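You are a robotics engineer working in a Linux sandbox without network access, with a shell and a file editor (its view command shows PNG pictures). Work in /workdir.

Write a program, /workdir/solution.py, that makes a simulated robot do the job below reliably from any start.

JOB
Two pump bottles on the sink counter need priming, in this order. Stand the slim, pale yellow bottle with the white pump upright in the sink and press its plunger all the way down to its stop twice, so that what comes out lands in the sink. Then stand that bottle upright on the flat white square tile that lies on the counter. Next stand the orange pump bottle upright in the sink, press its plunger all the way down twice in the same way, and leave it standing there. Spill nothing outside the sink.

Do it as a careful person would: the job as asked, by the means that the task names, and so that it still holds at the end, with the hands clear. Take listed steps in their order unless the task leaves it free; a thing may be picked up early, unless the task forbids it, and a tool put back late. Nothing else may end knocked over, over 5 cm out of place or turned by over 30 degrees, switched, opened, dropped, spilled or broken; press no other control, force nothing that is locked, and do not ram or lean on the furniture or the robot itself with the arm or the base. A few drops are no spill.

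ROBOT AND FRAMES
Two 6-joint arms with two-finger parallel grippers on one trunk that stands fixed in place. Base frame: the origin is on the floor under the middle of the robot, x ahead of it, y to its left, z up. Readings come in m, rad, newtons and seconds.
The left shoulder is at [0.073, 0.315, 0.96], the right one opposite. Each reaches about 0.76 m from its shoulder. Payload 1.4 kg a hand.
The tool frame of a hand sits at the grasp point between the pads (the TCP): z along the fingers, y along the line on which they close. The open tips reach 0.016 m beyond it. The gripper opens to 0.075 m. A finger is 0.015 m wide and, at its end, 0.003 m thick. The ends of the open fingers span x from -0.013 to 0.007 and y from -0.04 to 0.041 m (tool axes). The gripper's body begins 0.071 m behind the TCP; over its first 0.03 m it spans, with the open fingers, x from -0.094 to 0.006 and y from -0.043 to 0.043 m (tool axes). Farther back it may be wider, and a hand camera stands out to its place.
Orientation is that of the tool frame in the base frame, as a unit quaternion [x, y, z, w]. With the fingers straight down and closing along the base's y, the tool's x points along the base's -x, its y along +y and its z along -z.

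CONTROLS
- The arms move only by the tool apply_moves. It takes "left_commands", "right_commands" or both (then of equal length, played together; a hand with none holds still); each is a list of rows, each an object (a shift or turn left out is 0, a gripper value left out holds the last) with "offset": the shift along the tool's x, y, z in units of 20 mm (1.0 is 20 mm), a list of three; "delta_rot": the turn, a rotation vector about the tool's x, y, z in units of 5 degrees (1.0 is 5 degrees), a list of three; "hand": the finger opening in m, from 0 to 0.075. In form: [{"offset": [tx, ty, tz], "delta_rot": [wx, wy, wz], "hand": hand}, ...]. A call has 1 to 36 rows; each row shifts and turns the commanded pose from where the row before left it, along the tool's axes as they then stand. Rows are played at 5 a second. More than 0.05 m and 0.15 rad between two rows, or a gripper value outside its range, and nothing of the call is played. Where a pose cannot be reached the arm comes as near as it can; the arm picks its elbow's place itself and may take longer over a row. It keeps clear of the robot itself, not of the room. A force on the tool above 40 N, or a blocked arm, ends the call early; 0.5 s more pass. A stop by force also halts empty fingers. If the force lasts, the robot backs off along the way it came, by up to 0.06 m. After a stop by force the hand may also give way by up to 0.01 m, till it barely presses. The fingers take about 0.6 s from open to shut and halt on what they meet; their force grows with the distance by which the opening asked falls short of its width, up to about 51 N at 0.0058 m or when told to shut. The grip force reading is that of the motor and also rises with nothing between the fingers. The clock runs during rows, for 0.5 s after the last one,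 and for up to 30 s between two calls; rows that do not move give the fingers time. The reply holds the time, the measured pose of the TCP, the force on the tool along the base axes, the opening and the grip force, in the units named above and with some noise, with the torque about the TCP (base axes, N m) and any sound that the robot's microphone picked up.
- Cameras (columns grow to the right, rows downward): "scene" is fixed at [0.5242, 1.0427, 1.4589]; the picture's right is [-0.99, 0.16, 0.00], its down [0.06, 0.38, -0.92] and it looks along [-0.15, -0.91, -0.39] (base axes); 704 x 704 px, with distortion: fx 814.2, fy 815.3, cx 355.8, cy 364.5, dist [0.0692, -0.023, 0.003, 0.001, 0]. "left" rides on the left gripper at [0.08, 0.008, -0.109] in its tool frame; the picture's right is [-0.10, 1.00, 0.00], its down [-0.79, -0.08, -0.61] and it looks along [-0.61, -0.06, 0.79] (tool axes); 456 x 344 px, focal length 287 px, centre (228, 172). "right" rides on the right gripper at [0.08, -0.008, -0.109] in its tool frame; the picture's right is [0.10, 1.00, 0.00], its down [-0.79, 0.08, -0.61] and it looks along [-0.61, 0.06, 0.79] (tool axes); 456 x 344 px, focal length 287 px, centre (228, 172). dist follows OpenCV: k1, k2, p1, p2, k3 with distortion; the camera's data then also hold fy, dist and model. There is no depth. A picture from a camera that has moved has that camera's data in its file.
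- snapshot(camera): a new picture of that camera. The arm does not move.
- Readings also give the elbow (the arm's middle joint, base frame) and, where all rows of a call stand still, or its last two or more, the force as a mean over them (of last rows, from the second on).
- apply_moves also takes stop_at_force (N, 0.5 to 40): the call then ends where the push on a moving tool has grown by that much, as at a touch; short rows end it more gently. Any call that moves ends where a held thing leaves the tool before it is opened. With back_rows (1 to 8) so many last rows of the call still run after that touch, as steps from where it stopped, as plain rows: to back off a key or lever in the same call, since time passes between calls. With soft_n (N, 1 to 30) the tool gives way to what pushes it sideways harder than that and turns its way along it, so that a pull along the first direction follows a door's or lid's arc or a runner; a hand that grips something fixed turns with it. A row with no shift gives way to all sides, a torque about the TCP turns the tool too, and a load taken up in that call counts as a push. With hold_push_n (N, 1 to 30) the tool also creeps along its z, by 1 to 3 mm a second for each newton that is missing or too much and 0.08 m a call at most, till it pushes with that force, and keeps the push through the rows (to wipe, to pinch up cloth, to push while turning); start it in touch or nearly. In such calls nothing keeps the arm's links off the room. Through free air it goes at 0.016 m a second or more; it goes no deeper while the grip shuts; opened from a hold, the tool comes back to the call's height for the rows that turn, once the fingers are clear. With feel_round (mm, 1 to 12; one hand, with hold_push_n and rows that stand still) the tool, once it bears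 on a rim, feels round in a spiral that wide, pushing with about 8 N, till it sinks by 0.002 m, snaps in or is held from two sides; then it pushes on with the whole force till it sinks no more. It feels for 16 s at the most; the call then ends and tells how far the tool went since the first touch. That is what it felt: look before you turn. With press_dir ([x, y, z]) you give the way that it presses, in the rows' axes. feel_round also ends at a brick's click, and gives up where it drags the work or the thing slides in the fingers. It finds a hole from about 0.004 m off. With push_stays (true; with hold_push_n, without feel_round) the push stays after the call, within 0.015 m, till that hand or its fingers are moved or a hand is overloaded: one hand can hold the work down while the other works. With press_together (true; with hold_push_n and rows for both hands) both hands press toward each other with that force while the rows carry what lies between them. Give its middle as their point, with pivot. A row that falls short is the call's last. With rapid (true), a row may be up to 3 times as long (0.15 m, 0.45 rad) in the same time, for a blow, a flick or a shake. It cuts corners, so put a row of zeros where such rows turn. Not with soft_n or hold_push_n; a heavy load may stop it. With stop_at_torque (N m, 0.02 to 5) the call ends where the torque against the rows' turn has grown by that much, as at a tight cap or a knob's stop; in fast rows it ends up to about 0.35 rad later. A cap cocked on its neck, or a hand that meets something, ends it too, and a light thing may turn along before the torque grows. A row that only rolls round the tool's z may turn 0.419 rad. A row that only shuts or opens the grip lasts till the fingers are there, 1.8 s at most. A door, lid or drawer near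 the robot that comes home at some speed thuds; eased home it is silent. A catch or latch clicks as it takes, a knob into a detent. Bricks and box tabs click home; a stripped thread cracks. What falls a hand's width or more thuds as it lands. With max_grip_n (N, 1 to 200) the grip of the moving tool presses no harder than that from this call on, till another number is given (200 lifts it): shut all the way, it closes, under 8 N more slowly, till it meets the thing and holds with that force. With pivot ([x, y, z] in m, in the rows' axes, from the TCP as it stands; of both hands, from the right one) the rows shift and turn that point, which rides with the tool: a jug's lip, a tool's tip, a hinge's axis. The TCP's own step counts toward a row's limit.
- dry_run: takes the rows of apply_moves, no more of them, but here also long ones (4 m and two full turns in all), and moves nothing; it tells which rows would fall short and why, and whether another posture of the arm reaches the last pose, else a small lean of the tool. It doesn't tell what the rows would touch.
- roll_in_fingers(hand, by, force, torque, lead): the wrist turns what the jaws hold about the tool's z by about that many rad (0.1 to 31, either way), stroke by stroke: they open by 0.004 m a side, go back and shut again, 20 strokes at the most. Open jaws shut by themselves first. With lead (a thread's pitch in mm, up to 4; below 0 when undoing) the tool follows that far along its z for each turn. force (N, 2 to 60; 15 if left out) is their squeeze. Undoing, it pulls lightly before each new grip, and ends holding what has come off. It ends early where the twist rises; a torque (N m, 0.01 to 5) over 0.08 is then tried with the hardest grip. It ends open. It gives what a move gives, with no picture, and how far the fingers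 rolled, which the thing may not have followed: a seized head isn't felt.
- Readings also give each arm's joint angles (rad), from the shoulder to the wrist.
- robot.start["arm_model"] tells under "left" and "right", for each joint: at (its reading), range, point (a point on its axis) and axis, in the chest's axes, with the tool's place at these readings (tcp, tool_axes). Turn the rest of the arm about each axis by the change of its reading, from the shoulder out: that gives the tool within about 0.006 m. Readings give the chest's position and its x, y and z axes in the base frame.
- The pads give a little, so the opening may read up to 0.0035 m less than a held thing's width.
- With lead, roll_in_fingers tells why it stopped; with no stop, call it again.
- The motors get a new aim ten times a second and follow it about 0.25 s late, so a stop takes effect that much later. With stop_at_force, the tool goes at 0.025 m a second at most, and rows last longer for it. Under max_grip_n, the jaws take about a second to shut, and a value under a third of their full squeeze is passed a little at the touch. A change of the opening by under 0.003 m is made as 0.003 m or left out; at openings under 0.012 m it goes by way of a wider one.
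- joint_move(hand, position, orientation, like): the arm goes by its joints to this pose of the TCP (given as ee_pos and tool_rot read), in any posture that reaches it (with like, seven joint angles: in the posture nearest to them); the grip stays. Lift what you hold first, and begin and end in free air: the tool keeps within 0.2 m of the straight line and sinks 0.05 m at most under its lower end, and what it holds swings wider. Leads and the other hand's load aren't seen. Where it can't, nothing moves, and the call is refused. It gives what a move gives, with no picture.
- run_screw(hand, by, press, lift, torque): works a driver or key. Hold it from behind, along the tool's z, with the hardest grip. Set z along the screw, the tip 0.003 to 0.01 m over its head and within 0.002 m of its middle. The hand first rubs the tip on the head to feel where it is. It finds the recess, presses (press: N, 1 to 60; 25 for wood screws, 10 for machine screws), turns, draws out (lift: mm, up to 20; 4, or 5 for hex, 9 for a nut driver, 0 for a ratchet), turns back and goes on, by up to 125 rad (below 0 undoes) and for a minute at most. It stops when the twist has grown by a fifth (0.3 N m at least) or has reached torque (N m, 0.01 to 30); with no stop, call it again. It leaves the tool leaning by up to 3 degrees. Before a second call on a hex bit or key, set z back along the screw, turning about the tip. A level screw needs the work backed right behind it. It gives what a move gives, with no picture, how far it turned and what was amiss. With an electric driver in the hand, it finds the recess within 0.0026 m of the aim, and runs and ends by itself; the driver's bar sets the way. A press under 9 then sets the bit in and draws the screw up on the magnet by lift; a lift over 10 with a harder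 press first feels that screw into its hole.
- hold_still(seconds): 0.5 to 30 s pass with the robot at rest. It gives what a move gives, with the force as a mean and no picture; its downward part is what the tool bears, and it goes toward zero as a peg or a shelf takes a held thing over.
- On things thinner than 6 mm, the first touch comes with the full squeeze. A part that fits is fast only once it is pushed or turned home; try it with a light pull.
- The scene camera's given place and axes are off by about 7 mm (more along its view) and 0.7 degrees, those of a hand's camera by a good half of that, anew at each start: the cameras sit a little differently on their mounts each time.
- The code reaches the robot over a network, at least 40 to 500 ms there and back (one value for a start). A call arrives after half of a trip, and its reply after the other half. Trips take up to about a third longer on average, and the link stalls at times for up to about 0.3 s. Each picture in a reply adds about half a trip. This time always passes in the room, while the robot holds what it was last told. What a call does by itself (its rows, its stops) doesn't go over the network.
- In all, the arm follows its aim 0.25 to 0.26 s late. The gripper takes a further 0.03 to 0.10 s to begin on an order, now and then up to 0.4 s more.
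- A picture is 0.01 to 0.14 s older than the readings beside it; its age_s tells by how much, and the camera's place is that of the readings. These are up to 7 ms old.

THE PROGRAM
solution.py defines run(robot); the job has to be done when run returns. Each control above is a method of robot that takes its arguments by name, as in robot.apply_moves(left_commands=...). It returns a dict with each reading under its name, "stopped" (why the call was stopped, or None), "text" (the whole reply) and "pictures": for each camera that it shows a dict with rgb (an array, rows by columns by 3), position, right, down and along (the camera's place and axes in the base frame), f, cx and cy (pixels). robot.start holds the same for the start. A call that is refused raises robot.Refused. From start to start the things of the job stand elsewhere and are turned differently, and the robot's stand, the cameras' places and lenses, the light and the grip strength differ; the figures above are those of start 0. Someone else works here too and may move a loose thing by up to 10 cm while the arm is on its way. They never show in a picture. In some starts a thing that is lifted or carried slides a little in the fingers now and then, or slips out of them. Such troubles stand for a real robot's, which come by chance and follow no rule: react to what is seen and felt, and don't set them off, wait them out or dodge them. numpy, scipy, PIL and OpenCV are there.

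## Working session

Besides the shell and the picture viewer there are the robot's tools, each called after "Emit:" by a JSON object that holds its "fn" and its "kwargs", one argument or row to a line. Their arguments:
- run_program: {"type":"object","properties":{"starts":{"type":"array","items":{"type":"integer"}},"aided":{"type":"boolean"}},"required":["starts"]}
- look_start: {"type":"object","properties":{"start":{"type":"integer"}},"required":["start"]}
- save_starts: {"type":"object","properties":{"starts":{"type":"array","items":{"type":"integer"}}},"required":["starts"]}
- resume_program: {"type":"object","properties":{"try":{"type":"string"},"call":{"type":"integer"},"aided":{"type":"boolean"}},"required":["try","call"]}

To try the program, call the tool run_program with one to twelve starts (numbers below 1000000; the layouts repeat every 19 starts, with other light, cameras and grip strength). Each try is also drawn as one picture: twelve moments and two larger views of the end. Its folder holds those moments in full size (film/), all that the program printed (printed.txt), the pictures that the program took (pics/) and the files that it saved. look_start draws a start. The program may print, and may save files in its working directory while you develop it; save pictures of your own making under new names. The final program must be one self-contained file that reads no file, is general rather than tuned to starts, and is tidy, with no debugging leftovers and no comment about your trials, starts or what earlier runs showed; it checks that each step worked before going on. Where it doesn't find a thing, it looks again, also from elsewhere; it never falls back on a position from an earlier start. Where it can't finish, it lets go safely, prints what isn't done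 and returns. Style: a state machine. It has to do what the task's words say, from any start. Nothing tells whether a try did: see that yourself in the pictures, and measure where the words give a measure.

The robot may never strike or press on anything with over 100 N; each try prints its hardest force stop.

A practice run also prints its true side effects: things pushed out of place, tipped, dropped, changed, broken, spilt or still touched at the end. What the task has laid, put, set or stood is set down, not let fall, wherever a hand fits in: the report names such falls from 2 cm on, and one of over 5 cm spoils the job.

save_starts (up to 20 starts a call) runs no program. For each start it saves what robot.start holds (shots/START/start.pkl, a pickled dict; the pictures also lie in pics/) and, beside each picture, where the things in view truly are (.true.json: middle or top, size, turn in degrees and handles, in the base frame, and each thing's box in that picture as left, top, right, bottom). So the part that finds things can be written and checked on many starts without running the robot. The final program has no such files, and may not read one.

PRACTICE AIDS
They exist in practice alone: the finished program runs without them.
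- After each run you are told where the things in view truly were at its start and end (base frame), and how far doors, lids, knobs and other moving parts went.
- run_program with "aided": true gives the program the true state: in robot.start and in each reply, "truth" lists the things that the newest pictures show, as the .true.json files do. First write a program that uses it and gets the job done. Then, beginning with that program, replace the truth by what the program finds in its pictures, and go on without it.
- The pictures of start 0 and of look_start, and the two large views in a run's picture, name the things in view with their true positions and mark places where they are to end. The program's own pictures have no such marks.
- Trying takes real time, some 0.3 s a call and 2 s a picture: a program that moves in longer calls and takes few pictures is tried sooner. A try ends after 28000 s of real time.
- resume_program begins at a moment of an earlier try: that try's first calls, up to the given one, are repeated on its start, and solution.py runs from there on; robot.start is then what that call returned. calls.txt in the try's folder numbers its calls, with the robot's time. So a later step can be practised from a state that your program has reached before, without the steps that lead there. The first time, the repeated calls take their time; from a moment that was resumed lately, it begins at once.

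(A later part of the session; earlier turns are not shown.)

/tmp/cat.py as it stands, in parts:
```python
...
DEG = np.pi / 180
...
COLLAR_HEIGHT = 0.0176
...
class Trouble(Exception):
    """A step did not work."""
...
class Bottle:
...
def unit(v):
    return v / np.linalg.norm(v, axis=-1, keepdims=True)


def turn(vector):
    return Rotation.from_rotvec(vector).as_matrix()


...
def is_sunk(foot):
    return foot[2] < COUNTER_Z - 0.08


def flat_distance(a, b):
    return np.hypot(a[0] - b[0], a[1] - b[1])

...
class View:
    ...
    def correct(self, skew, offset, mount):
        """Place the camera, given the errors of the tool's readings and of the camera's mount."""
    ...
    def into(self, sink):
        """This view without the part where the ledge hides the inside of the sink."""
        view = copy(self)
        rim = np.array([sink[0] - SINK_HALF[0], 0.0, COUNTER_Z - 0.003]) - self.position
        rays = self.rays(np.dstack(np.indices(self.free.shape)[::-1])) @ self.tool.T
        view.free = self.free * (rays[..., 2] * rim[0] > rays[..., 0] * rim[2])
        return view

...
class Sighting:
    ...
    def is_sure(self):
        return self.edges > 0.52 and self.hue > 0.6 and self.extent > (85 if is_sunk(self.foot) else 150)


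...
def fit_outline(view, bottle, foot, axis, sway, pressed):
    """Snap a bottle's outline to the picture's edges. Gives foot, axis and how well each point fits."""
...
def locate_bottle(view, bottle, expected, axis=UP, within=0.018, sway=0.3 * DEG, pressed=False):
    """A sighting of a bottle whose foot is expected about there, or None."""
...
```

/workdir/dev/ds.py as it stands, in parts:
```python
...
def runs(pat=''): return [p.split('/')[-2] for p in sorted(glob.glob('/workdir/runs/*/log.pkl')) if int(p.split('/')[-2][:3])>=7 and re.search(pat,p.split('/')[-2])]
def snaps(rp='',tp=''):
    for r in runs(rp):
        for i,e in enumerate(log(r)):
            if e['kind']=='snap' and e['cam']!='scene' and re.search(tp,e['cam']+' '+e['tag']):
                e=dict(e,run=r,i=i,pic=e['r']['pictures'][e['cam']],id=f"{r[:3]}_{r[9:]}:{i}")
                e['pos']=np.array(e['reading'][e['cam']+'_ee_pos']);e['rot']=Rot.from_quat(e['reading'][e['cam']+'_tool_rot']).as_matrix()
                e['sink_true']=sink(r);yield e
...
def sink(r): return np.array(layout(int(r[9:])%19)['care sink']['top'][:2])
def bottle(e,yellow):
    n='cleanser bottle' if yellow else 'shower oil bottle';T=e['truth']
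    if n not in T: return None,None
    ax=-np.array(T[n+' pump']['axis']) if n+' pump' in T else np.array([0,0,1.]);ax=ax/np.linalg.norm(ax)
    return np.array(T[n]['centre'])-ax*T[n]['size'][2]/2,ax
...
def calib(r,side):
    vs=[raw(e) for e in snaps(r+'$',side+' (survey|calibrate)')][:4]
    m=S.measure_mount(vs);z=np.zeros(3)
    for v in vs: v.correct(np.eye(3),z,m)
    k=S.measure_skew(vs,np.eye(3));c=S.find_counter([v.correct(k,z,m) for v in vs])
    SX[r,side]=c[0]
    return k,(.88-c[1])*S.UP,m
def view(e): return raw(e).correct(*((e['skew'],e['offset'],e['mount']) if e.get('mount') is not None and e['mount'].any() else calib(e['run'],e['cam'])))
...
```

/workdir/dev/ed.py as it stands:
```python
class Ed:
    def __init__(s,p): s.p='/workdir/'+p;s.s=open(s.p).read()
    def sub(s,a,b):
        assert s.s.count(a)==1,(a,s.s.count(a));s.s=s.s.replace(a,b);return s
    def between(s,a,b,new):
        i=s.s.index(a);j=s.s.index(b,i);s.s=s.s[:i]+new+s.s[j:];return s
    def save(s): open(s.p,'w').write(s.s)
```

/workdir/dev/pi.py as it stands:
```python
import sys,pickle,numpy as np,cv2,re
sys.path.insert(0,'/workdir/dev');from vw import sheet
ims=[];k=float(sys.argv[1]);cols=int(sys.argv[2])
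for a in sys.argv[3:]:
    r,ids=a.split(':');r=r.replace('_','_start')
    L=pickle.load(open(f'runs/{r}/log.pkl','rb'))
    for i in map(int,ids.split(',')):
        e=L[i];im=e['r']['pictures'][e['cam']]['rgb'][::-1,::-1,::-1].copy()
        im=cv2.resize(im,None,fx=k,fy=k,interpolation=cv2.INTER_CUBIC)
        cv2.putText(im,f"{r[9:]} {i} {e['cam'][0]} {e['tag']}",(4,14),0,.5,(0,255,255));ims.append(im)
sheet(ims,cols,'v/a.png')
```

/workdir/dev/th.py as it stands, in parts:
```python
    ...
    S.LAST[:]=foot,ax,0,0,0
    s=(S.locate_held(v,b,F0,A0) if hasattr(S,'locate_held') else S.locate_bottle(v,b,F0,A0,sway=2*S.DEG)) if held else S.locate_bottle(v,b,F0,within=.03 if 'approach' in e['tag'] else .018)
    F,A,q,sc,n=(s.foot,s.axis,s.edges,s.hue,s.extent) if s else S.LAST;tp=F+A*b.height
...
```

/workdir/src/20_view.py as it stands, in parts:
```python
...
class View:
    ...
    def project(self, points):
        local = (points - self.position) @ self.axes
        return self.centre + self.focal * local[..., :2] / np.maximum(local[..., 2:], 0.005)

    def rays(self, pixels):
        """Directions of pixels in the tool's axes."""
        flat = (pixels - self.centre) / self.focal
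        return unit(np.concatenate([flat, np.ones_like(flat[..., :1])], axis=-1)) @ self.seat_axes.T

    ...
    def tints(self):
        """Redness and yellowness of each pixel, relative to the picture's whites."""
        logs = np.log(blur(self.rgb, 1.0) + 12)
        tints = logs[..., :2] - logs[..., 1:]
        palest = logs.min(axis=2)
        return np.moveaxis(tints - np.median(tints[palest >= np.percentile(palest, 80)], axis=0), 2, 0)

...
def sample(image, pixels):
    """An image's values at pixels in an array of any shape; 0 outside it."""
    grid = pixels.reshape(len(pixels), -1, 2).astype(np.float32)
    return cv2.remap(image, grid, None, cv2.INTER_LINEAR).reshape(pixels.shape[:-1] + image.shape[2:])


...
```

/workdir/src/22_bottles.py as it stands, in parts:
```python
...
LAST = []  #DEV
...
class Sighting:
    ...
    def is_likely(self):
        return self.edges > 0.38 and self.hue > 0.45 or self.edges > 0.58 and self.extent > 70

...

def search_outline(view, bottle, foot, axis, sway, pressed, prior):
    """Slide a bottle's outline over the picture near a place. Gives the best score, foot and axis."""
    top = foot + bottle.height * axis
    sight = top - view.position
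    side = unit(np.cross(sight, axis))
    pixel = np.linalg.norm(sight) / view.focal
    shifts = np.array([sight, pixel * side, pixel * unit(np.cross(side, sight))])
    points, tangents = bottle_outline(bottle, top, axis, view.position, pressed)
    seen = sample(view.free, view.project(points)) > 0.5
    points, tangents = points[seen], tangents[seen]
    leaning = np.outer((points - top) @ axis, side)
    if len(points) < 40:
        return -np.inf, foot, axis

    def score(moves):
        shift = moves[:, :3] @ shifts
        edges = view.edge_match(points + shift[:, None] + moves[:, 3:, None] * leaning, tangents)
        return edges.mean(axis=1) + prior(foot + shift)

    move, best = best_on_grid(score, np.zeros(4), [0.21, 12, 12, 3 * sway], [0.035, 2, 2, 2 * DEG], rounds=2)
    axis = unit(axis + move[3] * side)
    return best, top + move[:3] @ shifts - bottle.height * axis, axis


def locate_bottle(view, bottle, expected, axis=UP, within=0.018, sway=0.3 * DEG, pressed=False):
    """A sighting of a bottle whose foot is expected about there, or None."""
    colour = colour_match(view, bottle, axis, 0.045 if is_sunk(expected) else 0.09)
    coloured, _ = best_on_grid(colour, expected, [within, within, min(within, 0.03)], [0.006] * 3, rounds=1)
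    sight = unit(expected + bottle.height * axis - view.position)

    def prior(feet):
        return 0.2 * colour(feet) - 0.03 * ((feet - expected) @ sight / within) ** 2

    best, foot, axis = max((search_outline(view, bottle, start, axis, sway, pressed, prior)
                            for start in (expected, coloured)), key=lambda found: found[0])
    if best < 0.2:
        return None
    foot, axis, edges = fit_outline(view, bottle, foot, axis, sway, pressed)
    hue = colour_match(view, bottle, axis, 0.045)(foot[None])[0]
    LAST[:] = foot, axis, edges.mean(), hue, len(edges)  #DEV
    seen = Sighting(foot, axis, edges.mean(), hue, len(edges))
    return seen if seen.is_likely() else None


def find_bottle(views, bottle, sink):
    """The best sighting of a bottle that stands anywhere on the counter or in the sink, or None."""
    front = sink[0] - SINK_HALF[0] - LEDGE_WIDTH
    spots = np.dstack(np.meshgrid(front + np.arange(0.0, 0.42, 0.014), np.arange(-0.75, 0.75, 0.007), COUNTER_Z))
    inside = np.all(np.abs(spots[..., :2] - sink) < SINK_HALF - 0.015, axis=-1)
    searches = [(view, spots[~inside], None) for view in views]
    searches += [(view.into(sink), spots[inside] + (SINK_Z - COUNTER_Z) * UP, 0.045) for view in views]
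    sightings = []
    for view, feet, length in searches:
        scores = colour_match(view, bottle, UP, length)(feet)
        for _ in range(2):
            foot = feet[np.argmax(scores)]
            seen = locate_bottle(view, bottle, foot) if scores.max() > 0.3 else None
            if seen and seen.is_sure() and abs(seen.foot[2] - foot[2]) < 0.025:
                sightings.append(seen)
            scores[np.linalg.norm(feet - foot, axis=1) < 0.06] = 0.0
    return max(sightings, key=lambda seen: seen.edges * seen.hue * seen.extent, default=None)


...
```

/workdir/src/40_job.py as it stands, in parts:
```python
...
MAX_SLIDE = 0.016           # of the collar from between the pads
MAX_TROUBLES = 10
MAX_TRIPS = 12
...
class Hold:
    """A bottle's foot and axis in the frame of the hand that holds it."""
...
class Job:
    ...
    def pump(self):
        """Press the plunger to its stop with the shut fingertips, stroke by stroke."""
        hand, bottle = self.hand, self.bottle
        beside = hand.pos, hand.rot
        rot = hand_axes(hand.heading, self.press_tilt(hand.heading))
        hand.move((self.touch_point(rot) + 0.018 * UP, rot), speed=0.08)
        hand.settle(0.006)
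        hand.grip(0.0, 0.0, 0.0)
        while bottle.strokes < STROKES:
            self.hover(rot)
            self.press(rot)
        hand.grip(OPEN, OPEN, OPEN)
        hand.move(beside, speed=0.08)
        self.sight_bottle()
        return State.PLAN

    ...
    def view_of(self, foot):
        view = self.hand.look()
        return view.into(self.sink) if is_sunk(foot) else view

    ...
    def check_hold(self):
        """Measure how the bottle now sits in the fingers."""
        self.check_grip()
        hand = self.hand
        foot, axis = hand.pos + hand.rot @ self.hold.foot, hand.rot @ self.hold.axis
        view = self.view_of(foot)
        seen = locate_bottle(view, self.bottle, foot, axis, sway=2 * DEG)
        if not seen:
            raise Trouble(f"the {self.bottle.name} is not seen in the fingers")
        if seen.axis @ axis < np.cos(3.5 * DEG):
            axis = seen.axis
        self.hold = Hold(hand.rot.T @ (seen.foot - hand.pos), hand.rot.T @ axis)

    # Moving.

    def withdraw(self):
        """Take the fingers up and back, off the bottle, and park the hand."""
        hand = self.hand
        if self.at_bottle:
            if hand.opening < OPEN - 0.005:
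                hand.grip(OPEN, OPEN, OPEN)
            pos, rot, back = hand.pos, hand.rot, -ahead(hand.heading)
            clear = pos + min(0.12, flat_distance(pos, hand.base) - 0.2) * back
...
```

View /workdir/v/a.png

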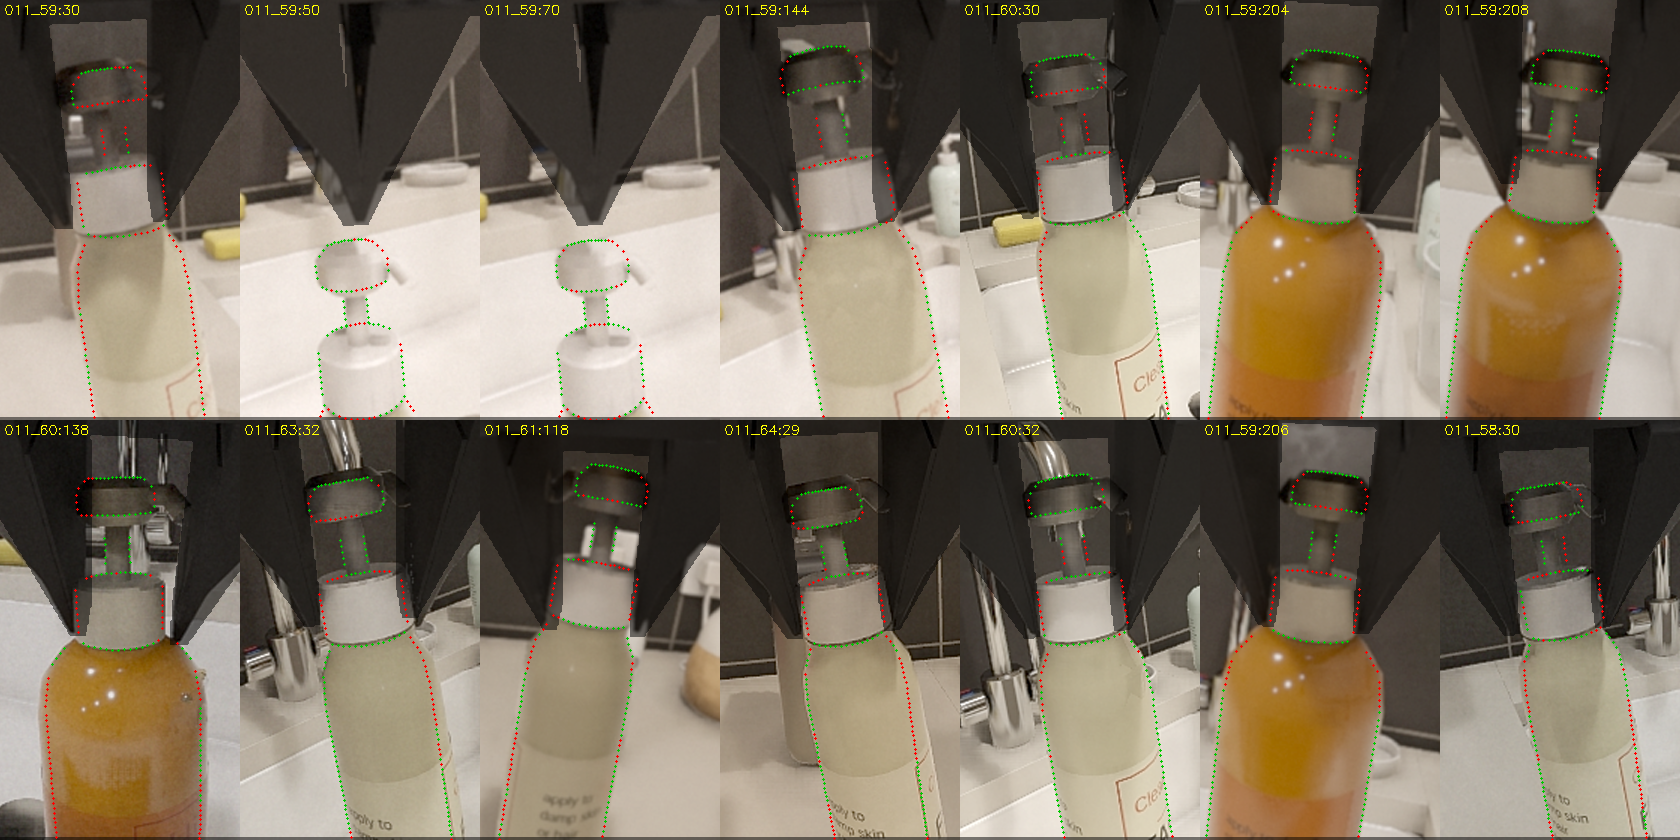

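```bash
cd /workdir && cat > dev/th2.py <<'E'
import sys,time;sys.path.insert(0,'/workdir/dev');from ds import *
f=lambda v,k=1000,d=1:'['+' '.join(f'{x*k:5.{d}f}' for x in v)+']'
D=[]
for e in snaps('01[01]','check_hold'):
    y='yellow' in e['bottle'];b=S.Bottle('b',*((.0185,.173,1.7,S.pale_yellow) if y else (.026,.178,3.3,S.orange)));foot,ax=bottle(e,y);v=view(e)
    if e['tag'].startswith('pick'): H=e['hold']
    F0,A0=v.tcp+v.tool@H[0],v.tool@H[1]
    if S.is_sunk(F0): v=v.into(e['sink'])
    if e['id']!='010_19:94': D.append((e,b,v,foot,ax,F0,A0))
def ev(name,fn):
    R=[];no=[]
    for e,b,v,foot,ax,F0,A0 in D:
        s=fn(v,b,F0,A0)
        if not s: no.append(e['id']);continue
        top=foot+ax*b.height;d=S.unit((top-v.position)*[1,1,0]);B=np.array([d,np.cross(S.UP,d),S.UP]);tp=s.foot+s.axis*b.height
        R.append(np.r_[B@(tp-top)*1000,(B@(s.axis-ax))[:2]*57.3,s.edges,b.radius<.02])
    R=np.array(R)
    for k in (1,0):
        r=R[R[:,-1]==k,:-1];print(name,'YO'[1-k],len(r),'med',f(np.median(r,0),1),'sd',f(r.std(0),1),'max',f(np.abs(r).max(0),1),'mine %.2f'%r[:,-1].min(),no)
if __name__=='__main__':
  ev('plan',lambda v,b,F,A:S.Sighting(F,A,1,1,1))
  for sw in (2,3.4):
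    for pr in (False,True): ev(f'{sw} {pr}',lambda v,b,F,A:S.locate_bottle(v,b,F,A,sway=sw*S.DEG,pressed=pr))
E
python dev/th2.py
```

```text
plan Y 78 med [  2.7  -0.4   0.8  -0.4   0.0   1.0] sd [  2.5   5.6   5.1   0.9   4.3   0.0] max [ 11.3  19.7  21.9   4.6   8.1   1.0] mine 1.00 []
plan O 33 med [  1.8  -1.3   2.3  -1.1  -0.1   1.0] sd [  2.2   4.6   2.6   1.5   3.0   0.0] max [  4.7  11.7  13.7   5.6   5.3   1.0] mine 1.00 []
2 False Y 77 med [  3.5  -0.5   0.3   0.7  -0.2   0.6] sd [  3.7   5.8   4.2   1.5   1.1   0.1] max [ 18.7  19.1  17.0   4.5   3.9   0.8] mine 0.41 ['011_59:30']
2 False O 33 med [  3.3  -1.0  -0.0   0.4  -0.4   0.6] sd [  3.6   4.1   2.1   1.8   1.0   0.1] max [ 16.5  10.5   8.0   4.4   3.0   0.7] mine 0.39 ['011_59:30']
2 True Y 78 med [  1.2  -0.7   0.8   0.4   0.2   0.7] sd [  3.4   5.7   4.2   1.3   0.8   0.1] max [ 16.3  21.3  16.8   5.0   3.7   0.8] mine 0.47 []
2 True O 33 med [  1.9  -0.9   0.8   1.1  -0.3   0.7] sd [  2.4   3.9   1.8   1.6   1.0   0.1] max [  8.9   9.4   8.8   4.4   3.0   0.8] mine 0.46 []
3.4 False Y 77 med [  3.3  -0.5   0.4   1.0  -0.2   0.7] sd [  3.1   5.7   4.1   1.5   1.0   0.1] max [ 14.4  19.1  17.0   4.6   3.7   0.8] mine 0.40 ['011_59:30']
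3.4 False O 33 med [  3.4  -1.0  -0.1   1.0  -0.3   0.6] sd [  3.6   4.1   2.1   1.9   1.0   0.1] max [ 16.5  10.5   7.9   4.7   3.0   0.7] mine 0.40 ['011_59:30']
3.4 True Y 78 med [  1.2  -0.7   0.8   0.7   0.2   0.7] sd [  2.9   5.7   4.2   1.4   0.8   0.1] max [ 10.7  21.1  16.8   5.1   3.7   0.8] mine 0.48 []
3.4 True O 33 med [  2.1  -0.9   0.8   1.3  -0.3   0.7] sd [  2.4   3.9   1.8   1.6   0.9   0.1] max [  8.7   9.4   8.7   4.2   2.9   0.8] mine 0.45 []
```

```bash
cd /workdir && cat > /tmp/a.py <<'E'
import sys;sys.path.insert(0,'/workdir/dev');from th2 import *
for e,b,v,foot,ax,F0,A0 in D:
    s=S.locate_bottle(v,b,F0,A0,sway=3.4*S.DEG,pressed=True)
    top=foot+ax*b.height;d=S.unit((top-v.position)*[1,1,0]);B=np.array([d,np.cross(S.UP,d),S.UP]);tp=s.foot+s.axis*b.height
    a,m=(B@(A0-ax))[:2]*57.3,(B@(s.axis-ax))[:2]*57.3
    if abs(a[0])>2 or abs(m).max()>2.8 or abs((tp-top)@d)>.006: print(e['id'],e['bottle'][:4],e['tag'][:6],'plan',f(a,1),f(B@(F0+A0*b.height-top)),'meas',f(m,1),f(B@(tp-top)),'%.2f'%s.edges,s.extent,'w%.1f'%(v.opening*1000))
E
python /tmp/a.py
```

```text
010_24:114 pale pick/c plan [  0.2   0.3] [  1.8  -3.1  -0.9] meas [  3.0  -0.1] [  3.8  -3.3  -2.3] 0.70 86 w27.0
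010_53:32 pale carry/ plan [ -2.0   1.0] [ -1.9  -3.0   1.5] meas [  0.5   0.1] [ -1.8  -3.8   1.3] 0.68 97 w27.0
010_53:34 pale set_do plan [ -2.4   1.3] [ -2.9  -2.5   0.4] meas [  0.3   0.6] [ -2.3  -3.1   0.5] 0.69 97 w27.0
010_53:116 pale pick/c plan [ -0.2   3.5] [  2.2  19.7  -0.7] meas [  4.6   0.6] [  8.3  21.1   0.3] 0.56 89 w29.5
010_55:166 oran carry/ plan [ -3.5   2.1] [  2.1   7.2  13.7] meas [ -0.3   0.1] [  0.5   6.1   8.7] 0.75 92 w26.8
010_55:168 oran set_do plan [ -2.7   2.1] [ -2.5   9.3   6.2] meas [ -2.1   1.2] [  0.4   8.6   2.5] 0.56 94 w26.8
011_59:177 pale carry/ plan [  0.3   0.2] [  5.7   6.2 -12.5] meas [  3.3   1.4] [ 10.6   7.6 -15.0] 0.60 83 w26.9
011_59:208 oran set_do plan [ -0.8   4.4] [  4.7  -3.3   9.1] meas [ -1.7   2.9] [  8.7  -3.1  -1.0] 0.45 113 w28.6
011_61:143 oran pick/c plan [ -5.4   2.1] [  1.7   1.1   2.5] meas [ -4.2   1.1] [  7.4   1.3  -0.9] 0.51 105 w27.0
011_61:145 oran carry/ plan [ -5.5   2.0] [  0.8   0.1   3.2] meas [ -2.0  -2.0] [  5.0  -0.8   0.6] 0.48 102 w27.0
011_61:147 oran set_do plan [ -5.6   1.9] [  1.3   1.1   3.1] meas [  1.7  -0.4] [  0.8   0.9   1.2] 0.81 93 w27.0
011_63:32 pale carry/ plan [ -4.6  -6.1] [  4.6 -10.9  21.9] meas [ -5.1  -0.0] [  7.7 -10.1  16.4] 0.61 110 w29.5
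011_64:62 pale set_do plan [ -0.4  -8.0] [  3.5   6.2   4.6] meas [ -2.4  -3.7] [  6.1   4.9  -0.2] 0.48 108 w29.2
011_64:136 pale pick/c plan [ -0.1   0.5] [  5.8  -3.2  -2.8] meas [  0.9   0.5] [  6.6  -1.5   0.2] 0.59 103 w27.3
011_66:108 pale pick/c plan [ -1.1   0.1] [ 11.3 -13.7   9.4] meas [ -0.2   0.6] [ 10.7 -13.5   2.2] 0.69 110 w26.8
011_66:112 pale carry/ plan [  2.5   0.1] [ -1.4  11.1 -21.3] meas [  2.3   0.8] [  0.9  11.6 -16.8] 0.67 97 w26.8
011_67:140 oran pick/c plan [ -2.3   2.0] [ -2.3   0.8   0.6] meas [ -1.9   0.8] [  3.8  -0.9  -1.1] 0.61 107 w30.0
011_67:142 oran carry/ plan [ -2.2   2.0] [ -3.2   0.9   1.4] meas [  1.5  -0.5] [ -0.9  -0.9   1.3] 0.74 99 w30.0
011_67:144 oran set_do plan [ -2.8   2.3] [ -2.5   1.7   2.3] meas [ -0.3   0.7] [  2.1   0.2   1.5] 0.64 102 w30.0
011_69:32 pale carry/ plan [ -2.5  -6.2] [ -0.7  -8.3   8.7] meas [ -1.1   1.0] [ -3.1  -5.7   6.9] 0.69 98 w29.6
011_69:34 pale set_do plan [ -2.7  -6.4] [  2.6  -7.9   6.7] meas [  1.1   0.6] [  2.5  -5.8   6.2] 0.73 95 w29.6
011_69:151 oran pick/c plan [ -2.1  -4.9] [  2.8  -7.4   1.4] meas [  0.8  -0.2] [  3.0  -4.4   1.5] 0.73 96 w31.5
011_69:153 oran carry/ plan [ -2.9  -5.1] [  4.6  -7.6   1.8] meas [ -1.3  -2.3] [  7.9  -5.7  -0.5] 0.54 102 w31.5
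011_69:155 oran set_do plan [ -2.8  -5.3] [  2.2  -7.8   1.6] meas [  1.5  -0.4] [  1.7  -4.6   1.7] 0.80 95 w31.5
```

```bash
cd /workdir && cat > /tmp/a.py <<'E'
import sys;sys.path.insert(0,'/workdir/dev');from th2 import *
def multi(v,b,F,A,sw=3.4,fs=2,depths=(0,-.03,-.06),leans=(0,),pen=0):
    s=S.locate_bottle(v,b,F,A,sway=sw*S.DEG,pressed=True)
    if not s: return s
    top=s.foot+s.axis*b.height;sight=top-v.position;side=S.unit(np.cross(sight,s.axis));C=[]
    for d in depths:
        for l in leans:
            ax=S.turn(side*l*S.DEG)@s.axis;t=top-.0176*s.axis;t=t+d*(t-v.position)
            ft,a,w=S.fit_outline(v,b,t-ax*(b.height-.0176),ax,fs*S.DEG,True);C.append((w.mean()-pen*abs(l),ft,a,w))
    _,ft,a,w=max(C,key=lambda c:c[0]);return S.Sighting(ft,a,w.mean(),1,len(w))
t=time.time()
ev('d3',multi);print(time.time()-t)
ev('d3 fs1',lambda *a:multi(*a,fs=1))
ev('d3 l3',lambda *a:multi(*a,fs=1,leans=(0,-4,4),pen=.005))
E
python /tmp/a.py
```

```text
d3 Y 78 med [  0.8  -0.7   1.1   0.7   0.2   0.7] sd [  2.8   5.6   4.1   1.6   0.6   0.1] max [ 10.8  19.6  16.5   5.4   2.6   0.8] mine 0.53 []
d3 O 33 med [  1.3  -1.1   1.0   1.5  -0.4   0.8] sd [  1.8   3.8   1.7   1.3   0.4   0.1] max [  6.9   9.4   8.7   4.5   1.1   0.8] mine 0.52 []
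106.9845929145813
d3 fs1 Y 78 med [  1.0  -0.8   0.9   0.8   0.2   0.7] sd [  2.8   5.6   4.1   1.5   0.6   0.1] max [ 10.8  19.9  16.4   5.3   2.2   0.8] mine 0.52 []
d3 fs1 O 33 med [  1.1  -1.1   1.0   1.4  -0.3   0.8] sd [  2.0   3.8   1.7   1.3   0.4   0.1] max [  7.4   9.4   8.8   4.1   1.2   0.8] mine 0.53 []
d3 l3 Y 78 med [  1.0  -0.7   1.0   0.8   0.2   0.7] sd [  2.5   5.6   4.2   1.7   0.6   0.0] max [ 10.8  19.9  18.0   6.9   2.1   0.8] mine 0.58 []
d3 l3 O 33 med [  0.9  -1.1   1.0   1.5  -0.3   0.8] sd [  1.6   3.8   1.7   0.5   0.3   0.1] max [  4.9   9.4   8.8   2.3   0.7   0.8] mine 0.57 []
```

```bash
cd /workdir && python - <<'E'
import sys;sys.path.insert(0,'dev')
from ed import Ed
Ed('src/22_bottles.py').sub('''def find_bottle(''','''def locate_held(view, bottle, foot, axis):
    """A sighting of a bottle that hangs askew in the fingers, where its head is too dark to go by. Or None."""
    seen = locate_bottle(view, bottle, foot, axis, sway=3.4 * DEG, headless=True)
    if not seen:
        return None
    neck_height = bottle.height - COLLAR_HEIGHT
    sight = seen.foot + neck_height * seen.axis - view.position
    axes = [turn(nod * DEG * unit(np.cross(sight, seen.axis))) @ seen.axis for nod in (0, -4, 4)]
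    foot, axis, edges = max((fit_outline(view, bottle, view.position + scale * sight - neck_height * axis, axis, DEG, True)
                             for scale in (1.0, 0.97, 0.94) for axis in axes), key=lambda fit: fit[2].mean())
    return Sighting(foot, axis, edges.mean(), seen.hue, len(edges))


def find_bottle(''').save()
Ed('src/40_job.py').between('''        hand = self.hand
        foot, axis = hand.pos + hand.rot @ self.hold.foot''','''
    # Moving.''','''        hand, bottle = self.hand, self.bottle
        foot = hand.pos + hand.rot @ self.hold.foot
        seen = locate_held(self.view_of(foot), bottle, foot, hand.rot @ self.hold.axis)
        if not seen:
            raise Trouble(f"the {bottle.name} is not seen in the fingers")
        top, axis = (seen.foot + bottle.height * seen.axis - hand.pos) @ hand.rot, seen.axis @ hand.rot
        nod = np.cross(self.hold.axis, axis)[1]
        axis = turn([0.0, -np.clip(nod, -NOD_NOISE, NOD_NOISE), 0.0]) @ axis
        self.hold = Hold(top - bottle.height * axis, axis)
''').sub('MAX_TROUBLES = 10','NOD_NOISE = 3 * DEG         # a held bottle\'s lean toward the camera is not seen finer than this\nMAX_TROUBLES = 10').save()
E
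sed -i 's/pressed=True/headless=True/' src/40_job.py; sed -i 's/\bpressed\b/headless/g' src/22_bottles.py
cat > /tmp/a.py <<'E'
import sys,time;sys.path.insert(0,'/workdir/dev');from ds import *
from multiprocessing import Pool
def one(r):
  o=[]
  for e in snaps(r+'$','sight_bottle'):
    y='yellow' in e['bottle'];b=S.Bottle('b',*((.0185,.173,1.7,S.pale_yellow) if y else (.026,.178,3.3,S.orange)));v=view(e);F=e['foot']
    if S.is_sunk(F): v=v.into(e['sink'])
    side=S.unit(np.cross(F-v.position,S.UP))
    for d in (0,-.06,.06):
        S.LAST[:]=F,S.UP,0,0,0;S.locate_bottle(v,b,F+d*side)
        o.append((e['id'],e['tag'].split('/')[-3],d,*S.LAST[2:],np.linalg.norm(S.LAST[0]-F-d*side)))
  return o
cv2.setNumThreads(1)
O=sum(Pool(4).map(one,runs('01[01]')),[])
for tag in sorted({o[1] for o in O}):
    T=np.array([o[3:] for o in O if o[1]==tag and o[2]==0]);F=np.array([o[3:] for o in O if o[1]==tag and o[2]!=0 and o[-1]<.028])
    print(tag,len(T),'true edges',np.sort(T[:,0])[:5].round(2),'hue',np.sort(T[:,1])[:5].round(2),'n',T[:,2].min(),'| false',F[np.argsort(-F[:,0])[:5],:3].round(2).tolist())
E
nproc; time python /tmp/a.py
```

```text
2
approach 88 true edges [0.59 0.61 0.61 0.62 0.63] hue [0.08 0.5  0.69 0.71 0.73] n 117.0 | false [[0.6, -0.24, 125.0], [0.52, -0.16, 131.0], [0.51, -0.19, 144.0], [0.51, -0.21, 147.0], [0.51, -0.29, 134.0]]
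hover 55 true edges [0.55 0.56 0.59 0.6  0.61] hue [-0.01 -0.   -0.    0.    0.  ] n 92.0 | false [[0.44, 0.0, 117.0], [0.41, 0.0, 129.0], [0.4, 0.0, 114.0], [0.39, 0.0, 98.0], [0.37, 0.12, 106.0]]
pick 53 true edges [0.42 0.42 0.54 0.57 0.59] hue [0.61 0.66 0.68 0.68 0.72] n 108.0 | false [[0.59, -0.2, 97.0], [0.53, -0.17, 97.0], [0.52, -0.21, 95.0], [0.5, -0.21, 95.0], [0.49, 0.0, 65.0]]
pump 25 true edges [0.64 0.65 0.66 0.67 0.68] hue [0.66 0.74 0.78 0.8  0.82] n 125.0 | false [[0.4, 0.01, 100.0], [0.39, -0.0, 119.0], [0.36, -0.05, 118.0], [0.36, 0.0, 114.0], [0.35, 0.0, 98.0]]
set_down 42 true edges [0.58 0.62 0.63 0.63 0.64] hue [0.74 0.8  0.8  0.81 0.83] n 128.0 | false [[0.47, -0.04, 116.0], [0.45, 0.0, 124.0], [0.44, -0.0, 102.0], [0.43, -0.0, 118.0], [0.42, 0.01, 123.0]]
real	1m16.097s
user	2m18.328s
sys	0m6.955s
```

```bash
cd /workdir && python - <<'E'
import sys;sys.path.insert(0,'dev')
from ed import Ed
Ed('src/22_bottles.py').sub('self.edges > 0.58 and self.extent > 70','self.edges > 0.47 and self.hue > 0.25').sub('''    LAST[:] =''','''    if len(edges) > 70 and not view.shows(foot + (bottle.height - COLLAR_HEIGHT - 0.014) * axis):
        hue = max(hue, 0.3)     # the coloured body is out of sight
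    LAST[:] =''').save()
Ed('src/20_view.py').sub('''    def rays(self''','''    def shows(self, point):
        return sample(self.free, self.project(point[None]))[0] > 0.5

    def rays(self''').save()
E
python dev/th.py '011_start(59|64|61|60)' 'sight_bottle|check_hold' 7; grep -n "locate_held" src/*.py
```

```text
011_59:208 r set_down/check_hold  NO e0.37 h0.93 n110 top[ 15.9  -3.3  -4.1] ax[  4.1   2.8] was[  3.2   0.7]
011_64:127 r pproach/sight_bottle NO e0.64 h0.08 n162 top[  4.9  -2.7   1.4] ax[ -0.1  -0.7] was[  0.0   0.0]
011_64:140 r carry/check_hold     ok e0.60 h0.98 n90 top[  4.5   3.2  -2.8] ax[  5.1   1.5] was[  0.0   0.6]
011_59:173 r pick/check_hold      ok e0.64 h0.99 n85 top[ -6.2 -11.4  -0.9] ax[ -6.1  -0.2] was[ -0.1  -0.6]
011_61:118 r carry/check_hold     ok e0.53 h0.96 n111 top[  4.6   0.6  -1.8] ax[ -2.3   2.1] was[  0.8   0.3]
011_59:36 l set_down/check_hold  ok e0.67 h1.00 n85 top[  5.1  -1.8   1.1] ax[  5.3   0.3] was[  0.0  -1.6]
011_59:139 l pick/sight_bottle    ok e0.42 h0.97 n143 top[  7.8  -2.2   0.3] ax[  0.0   0.5] was[  0.0   0.0]
122 top [  2.0  -0.9   0.4] [  2.4   4.3   3.0] ax [  0.1   0.0  -0.0] [  1.2   0.6   0.1]
src/22_bottles.py:192:def locate_held(view, bottle, foot, axis):
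src/40_job.py:432:        seen = locate_held(self.view_of(foot), bottle, foot, hand.rot @ self.hold.axis)
```

View /workdir/v/a.png

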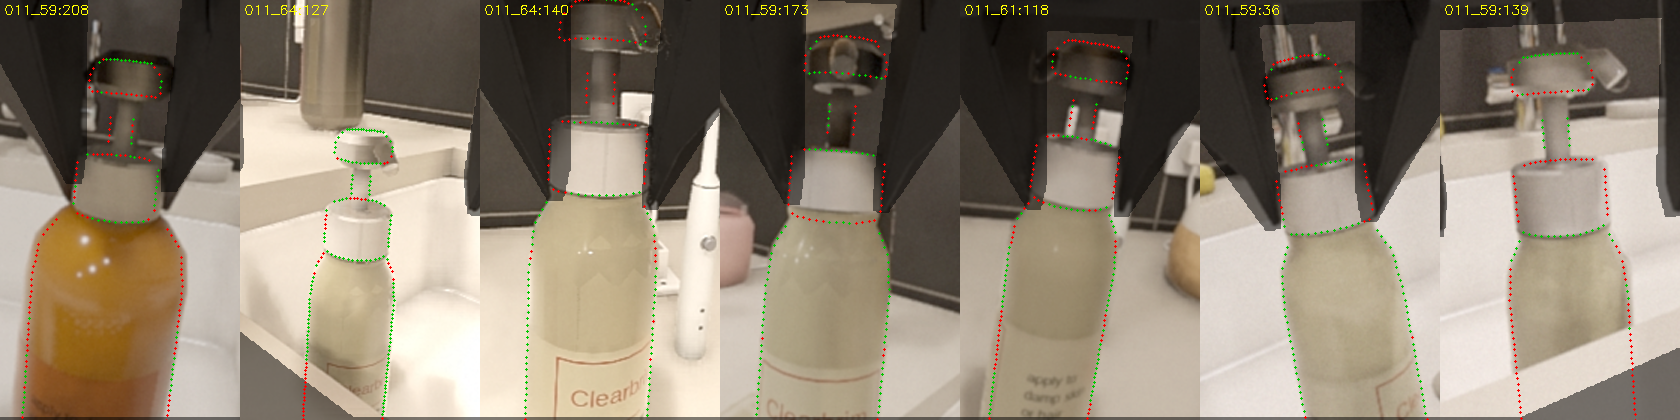

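```bash
cd /workdir && python - <<'E'
import sys;sys.path.insert(0,'dev')
from ed import Ed
Ed('src/22_bottles.py').between('def locate_held(','def find_bottle(','').sub('self.edges > 0.38 and self.hue > 0.45 or self.edges > 0.47 and self.hue > 0.25','self.edges > 0.38 and self.edges + 0.45 * self.hue > 0.58').sub('''    foot, axis, edges = fit_outline(view, bottle, foot, axis, sway, headless)
''','''    foot, axis, edges = best_fit(view, bottle, foot, axis, sway, headless)
''').sub('''def search_outline(''','''def best_fit(view, bottle, foot, axis, sway, headless):
    """The best of the fits begun a little nearer to the camera, and leaning to and fro."""
    neck_height = bottle.height - COLLAR_HEIGHT
    sight = foot + neck_height * axis - view.position
    nods = np.outer([0, -1, 1] if sway > DEG else [0], sway * unit(np.cross(sight, axis)))
    fits = [fit_outline(view, bottle, view.position + scale * sight - neck_height * start, start,
                        min(sway, DEG), headless)
            for scale in (1.0, 0.97, 0.94) for start in turn(nods) @ axis]
    return max(fits, key=lambda fit: fit[2].sum() / (len(fit[2]) + 10))


def search_outline(''').save()
Ed('src/40_job.py').sub('seen = locate_held(self.view_of(foot), bottle, foot, hand.rot @ self.hold.axis)','seen = locate_bottle(self.view_of(foot), bottle, foot, hand.rot @ self.hold.axis, sway=3.4 * DEG, headless=True)').save()
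Ed('src/20_view.py').sub('palest = logs.min(axis=2)\n','palest = logs.min(axis=2) * (logs.max(axis=2) < np.log(248 + 12))\n').save()
Ed('dev/th.py').sub('sway=2*S.DEG))','sway=3.4*S.DEG,headless=True))').save()
E
cat dev/tf.py; (python dev/th.py '01[01]' 'sight_bottle|check_hold' 7 > /tmp/th.txt &  timeout 550 python dev/tf.py '009|01[01]' > /tmp/tf.txt 2>&1; wait); cat /tmp/th.txt; cut -c1-230 /tmp/tf.txt
```

```text
import sys,time;sys.path.insert(0,'/workdir/dev');from ds import *
from scipy.optimize import least_squares
def ends(v):
    grey=255*(v.rgb.mean(axis=2)/255)**.6;e=cv2.createLineSegmentDetector().detect(grey.astype(np.uint8))[0].reshape(-1,2,2);L=np.linalg.norm(e[:,0]-e[:,1],axis=1)
    k=(S.sample(cv2.erode(v.free,np.ones((13,13))),e.mean(axis=1))>.5)&(L>18);return e[k].astype(float),L[k]
for r in runs('009'):
  o=r[9:]
  for side in('left','right'):
    vs=[view(e) for e in snaps(r+'$',side+' survey')];E=[ends(v) for v in vs];k0=calib(r,side)[0]
    def err(p):
        out=[]
        for v,(e,L) in zip(vs,E):
            fl=(e-v.centre)/(v.focal*(1+p[3]));fl=fl*(1+p[4]*(fl**2).sum(-1,keepdims=True));ry=np.concatenate([fl,np.ones_like(fl[...,:1])],-1)
            out.append(S.unit(np.cross(ry[:,0],ry[:,1]))@(v.read_rot@S.turn(p[:3])@k0@v.seat_axes).T)
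        return np.vstack(out)
    W=np.concatenate([np.minimum(L,150)**.75 for e,L in E]);p=np.zeros(5)
    for s in(2,1.5,1,.7,.5,.5):
        e=err(p);i=np.arange(len(e)),np.abs(e).argmin(1);w=W/(1+(e[i]/np.radians(s))**2);p=least_squares(lambda p:err(p)[i]*w,p).x
    o+=f" | {(p[:3]*57.3).round(1)} f{p[3]*100:.1f}% k1 {p[4]:.3f}"
  print(o)
011_61:143 r pick/check_hold      ok e0.51 h0.94 n105 top[  5.4   1.4  -0.1] ax[ -5.6   1.2] was[ -5.4   2.1]
011_61:118 r carry/check_hold     ok e0.54 h0.96 n100 top[  7.4  -0.8  -2.6] ax[  5.0   0.3] was[  0.8   0.3]
011_64:140 r carry/check_hold     ok e0.56 h0.97 n93 top[  4.0   3.8  -2.8] ax[  4.0   2.0] was[  0.0   0.6]
010_19:94 l pick/check_hold      ok e0.46 h0.73 n81 top[  3.1  -1.1   5.2] ax[  1.8   0.8] was[ -1.4   1.0]
010_53:116 r pick/check_hold      ok e0.57 h0.85 n87 top[  2.0  20.0   2.0] ax[ -2.7  -0.4] was[ -0.2   3.5]
011_59:177 r carry/check_hold     ok e0.62 h0.96 n85 top[  3.7   7.3 -14.4] ax[ -2.7   1.1] was[  0.3   0.2]
011_71:140 r carry/check_hold     ok e0.70 h0.79 n93 top[  5.7  -0.8   0.3] ax[  4.0  -0.4] was[ -0.1  -0.5]
375 top [  1.7  -0.9   0.5] [  2.2   5.5   3.1] ax [  0.1  -0.0  -0.0] [  0.9   0.6   0.0]
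39 | [-0.  -0.1 -0. ] f-0.9% k1 0.004 | [-0.1 -0.4 -0. ] f-2.8% k1 -0.001
42 | [-0.  -0.4 -0. ] f-2.0% k1 0.001 | [-0.1  0.  -0.1] f-2.4% k1 -0.002
44 | [-0.  -0.2 -0. ] f-1.2% k1 0.000 | [ 0. -0. -0.] f-1.3% k1 -0.006
45 | [-0. -0. -0.] f-0.1% k1 0.001 | [ 0.1  0.1 -0. ] f-0.7% k1 -0.008
46 | [ 0. -0. -0.] f-0.6% k1 -0.004 | [ 0. -0. -0.] f-0.6% k1 -0.002
47 | [-0.  -0.1 -0. ] f-1.1% k1 -0.006 | [0. 0. 0.] f0.6% k1 0.000
48 | [-0.  -0.1 -0. ] f-0.6% k1 -0.002 | [-0.   0.1 -0. ] f-1.1% k1 -0.004
50 | [0.1 0.1 0. ] f0.4% k1 -0.006 | [0. 0. 0.] f0.2% k1 -0.001
51 | [-0.  -0.1 -0. ] f-0.9% k1 -0.009 | [0. 0. 0.] f-0.0% k1 -0.005
52 | [0. 0. 0.] f0.3% k1 -0.000 | [0. 0. 0.] f0.4% k1 0.002
53 | [-0.  -0.4 -0. ] f-1.8% k1 -0.001 | [ 0.1 -0.2  0. ] f-1.5% k1 -0.003
55 | [0. 0. 0.] f-0.7% k1 -0.005 | [-0.   0.1 -0. ] f1.1% k1 0.001
```

```bash
cd /workdir && cat > dev/tfind.py <<'E'
# find_bottle on each group of lookout views, with all candidate sightings
import sys,time;sys.path.insert(0,'/workdir/dev');from ds import *
from multiprocessing import Pool
Y=S.Bottle('y',.0185,.173,1.7,S.pale_yellow);O=S.Bottle('o',.026,.178,3.3,S.orange)
orig=S.locate_bottle;C=[]
def loc(*a,**k):
    s=orig(*a,**k)
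    if s: C.append(s)
    return s
S.locate_bottle=loc
def one(r):
    G=[];out=[]
    for e in snaps(r+'$',' (survey|look/)'):
        if not G or e['i']>G[-1][-1]['i']+2: G.append([])
        G[-1].append(e)
    for g in G:
        g=g[:8] if 'survey' in g[0]['tag'] else [e for e in g if 'sweep' not in e['tag']]
        vs=[raw(e).correct(*calib(r,e['cam'])) for e in g]
        for b in (Y,O):
            C.clear();s=S.find_bottle(vs,b,sink(r));ft=bottle(g[-1],b is Y)[0]
            T=[c for c in C if S.flat_distance(c.foot,ft)<.04];F=[c for c in C if S.flat_distance(c.foot,ft)>=.04 and c.is_sure()]
            d=lambda c:f'e{c.edges:.2f} h{c.hue:.2f} n{c.extent}'
            ok=s and S.flat_distance(s.foot,ft)<.03
            if not ok or F or s.edges<.58 or s.hue<.68: out.append(f"{g[0]['id']} {b.name} {'sunk' if ft[2]<.8 else ''} {'ok '+d(s) if ok else 'FAIL'} true {[d(c) for c in T]} false {[d(c)+str(c.foot.round(2)) for c in F]}")
    return out,len(G)
cv2.setNumThreads(1);n=0
for o,k in Pool(2).imap(one,runs(sys.argv[1])):
    n+=k
    for x in o: print(x,flush=True)
print(n,'groups')
E
OMP_NUM_THREADS=1 timeout 570 python dev/tfind.py '009|01[01]'
```

```text
011_59:269 o sunk ok e0.71 h0.66 n123 true ['e0.67 h0.69 n123', 'e0.71 h0.66 n123'] false []
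011_66:92 o  ok e0.82 h0.88 n256 true ['e0.86 h0.30 n91', 'e0.82 h0.88 n256', 'e0.89 h0.50 n86', 'e0.85 h0.52 n87'] false ['e0.73 h0.72 n91[ 0.66 -0.04  0.75]']
70 groups
```

```bash
cd /workdir && python - <<'E'
import sys;sys.path.insert(0,'dev');from ds import *
print([(e['i'],e['cam'][0],e['tag'][:8]) for e in snaps('011_start64$','')])
E
python dev/pi.py 1 4 011_64:7,26,29,41,60,62,121,243 2>&1 | tail -1
```

```text
[(4, 'l', 'survey/s'), (6, 'l', 'survey/s'), (8, 'l', 'survey/s'), (10, 'l', 'survey/s'), (12, 'r', 'survey/s'), (14, 'r', 'survey/s'), (16, 'r', 'survey/s'), (18, 'r', 'survey/s'), (22, 'l', 'approach'), (24, 'l', 'approach'), (26, 'l', 'pick/sig'), (29, 'l', 'pick/che'), (39, 'l', 'look/loo'), (41, 'r', 'look/loo'), (43, 'r', 'look/loo'), (47, 'l', 'approach'), (49, 'l', 'approach'), (55, 'l', 'pick/sig'), (58, 'l', 'pick/che'), (60, 'l', 'carry/ch'), (62, 'l', 'set_down'), (70, 'l', 'set_down'), (76, 'l', 'pump/hov'), (81, 'l', 'pump/pre'), (84, 'l', 'pump/pre'), (95, 'l', 'pump/hov'), (100, 'l', 'pump/pre'), (103, 'l', 'pump/pre'), (114, 'l', 'pump/sig'), (117, 'l', 'look/loo'), (119, 'r', 'look/loo'), (121, 'r', 'look/loo'), (125, 'r', 'approach'), (127, 'r', 'approach'), (133, 'r', 'pick/sig'), (136, 'r', 'pick/che'), (138, 'r', 'carry/ai'), (140, 'r', 'carry/ch'), (148, 'r', 'set_down'), (151, 'r', 'look/loo'), (153, 'r', 'look/loo'), (157, 'r', 'approach'), (159, 'r', 'approach'), (162, 'r', 'pick/sig'), (165, 'r', 'pick/che'), (167, 'r', 'carry/ch'), (169, 'r', 'set_down'), (178, 'r', 'set_down'), (186, 'r', 'pump/hov'), (191, 'r', 'pump/pre'), (194, 'r', 'pump/pre'), (204, 'r', 'pump/hov'), (209, 'r', 'pump/pre'), (212, 'r', 'pump/pre'), (223, 'r', 'pump/sig'), (226, 'r', 'look/loo'), (228, 'r', 'look/loo'), (230, 'l', 'look/fin'), (232, 'l',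 'look/fin'), (234, 'l', 'look/fin'), (236, 'l', 'look/fin'), (238, 'r', 'look/fin'), (240, 'r', 'look/fin'), (242, 'r', 'look/fin'), (244, 'r', 'look/fin')]
KeyError: None
```

View /workdir/runs/011_start64/film.png

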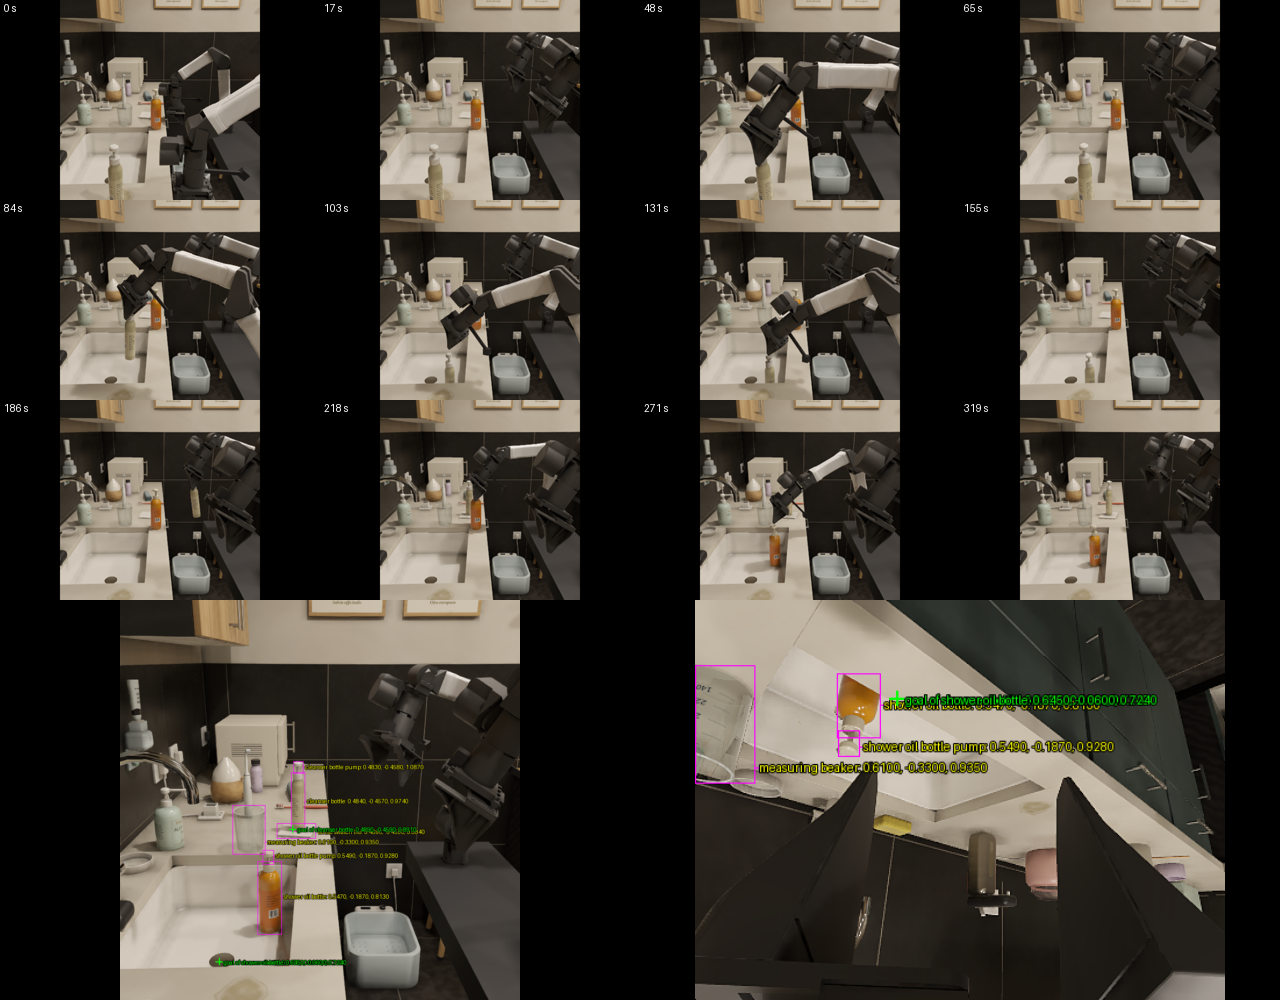

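```bash
cd /workdir && python dev/pi.py 1.3 3 011_64:8,39,234,114,226,228
```

```text
(no output)
```

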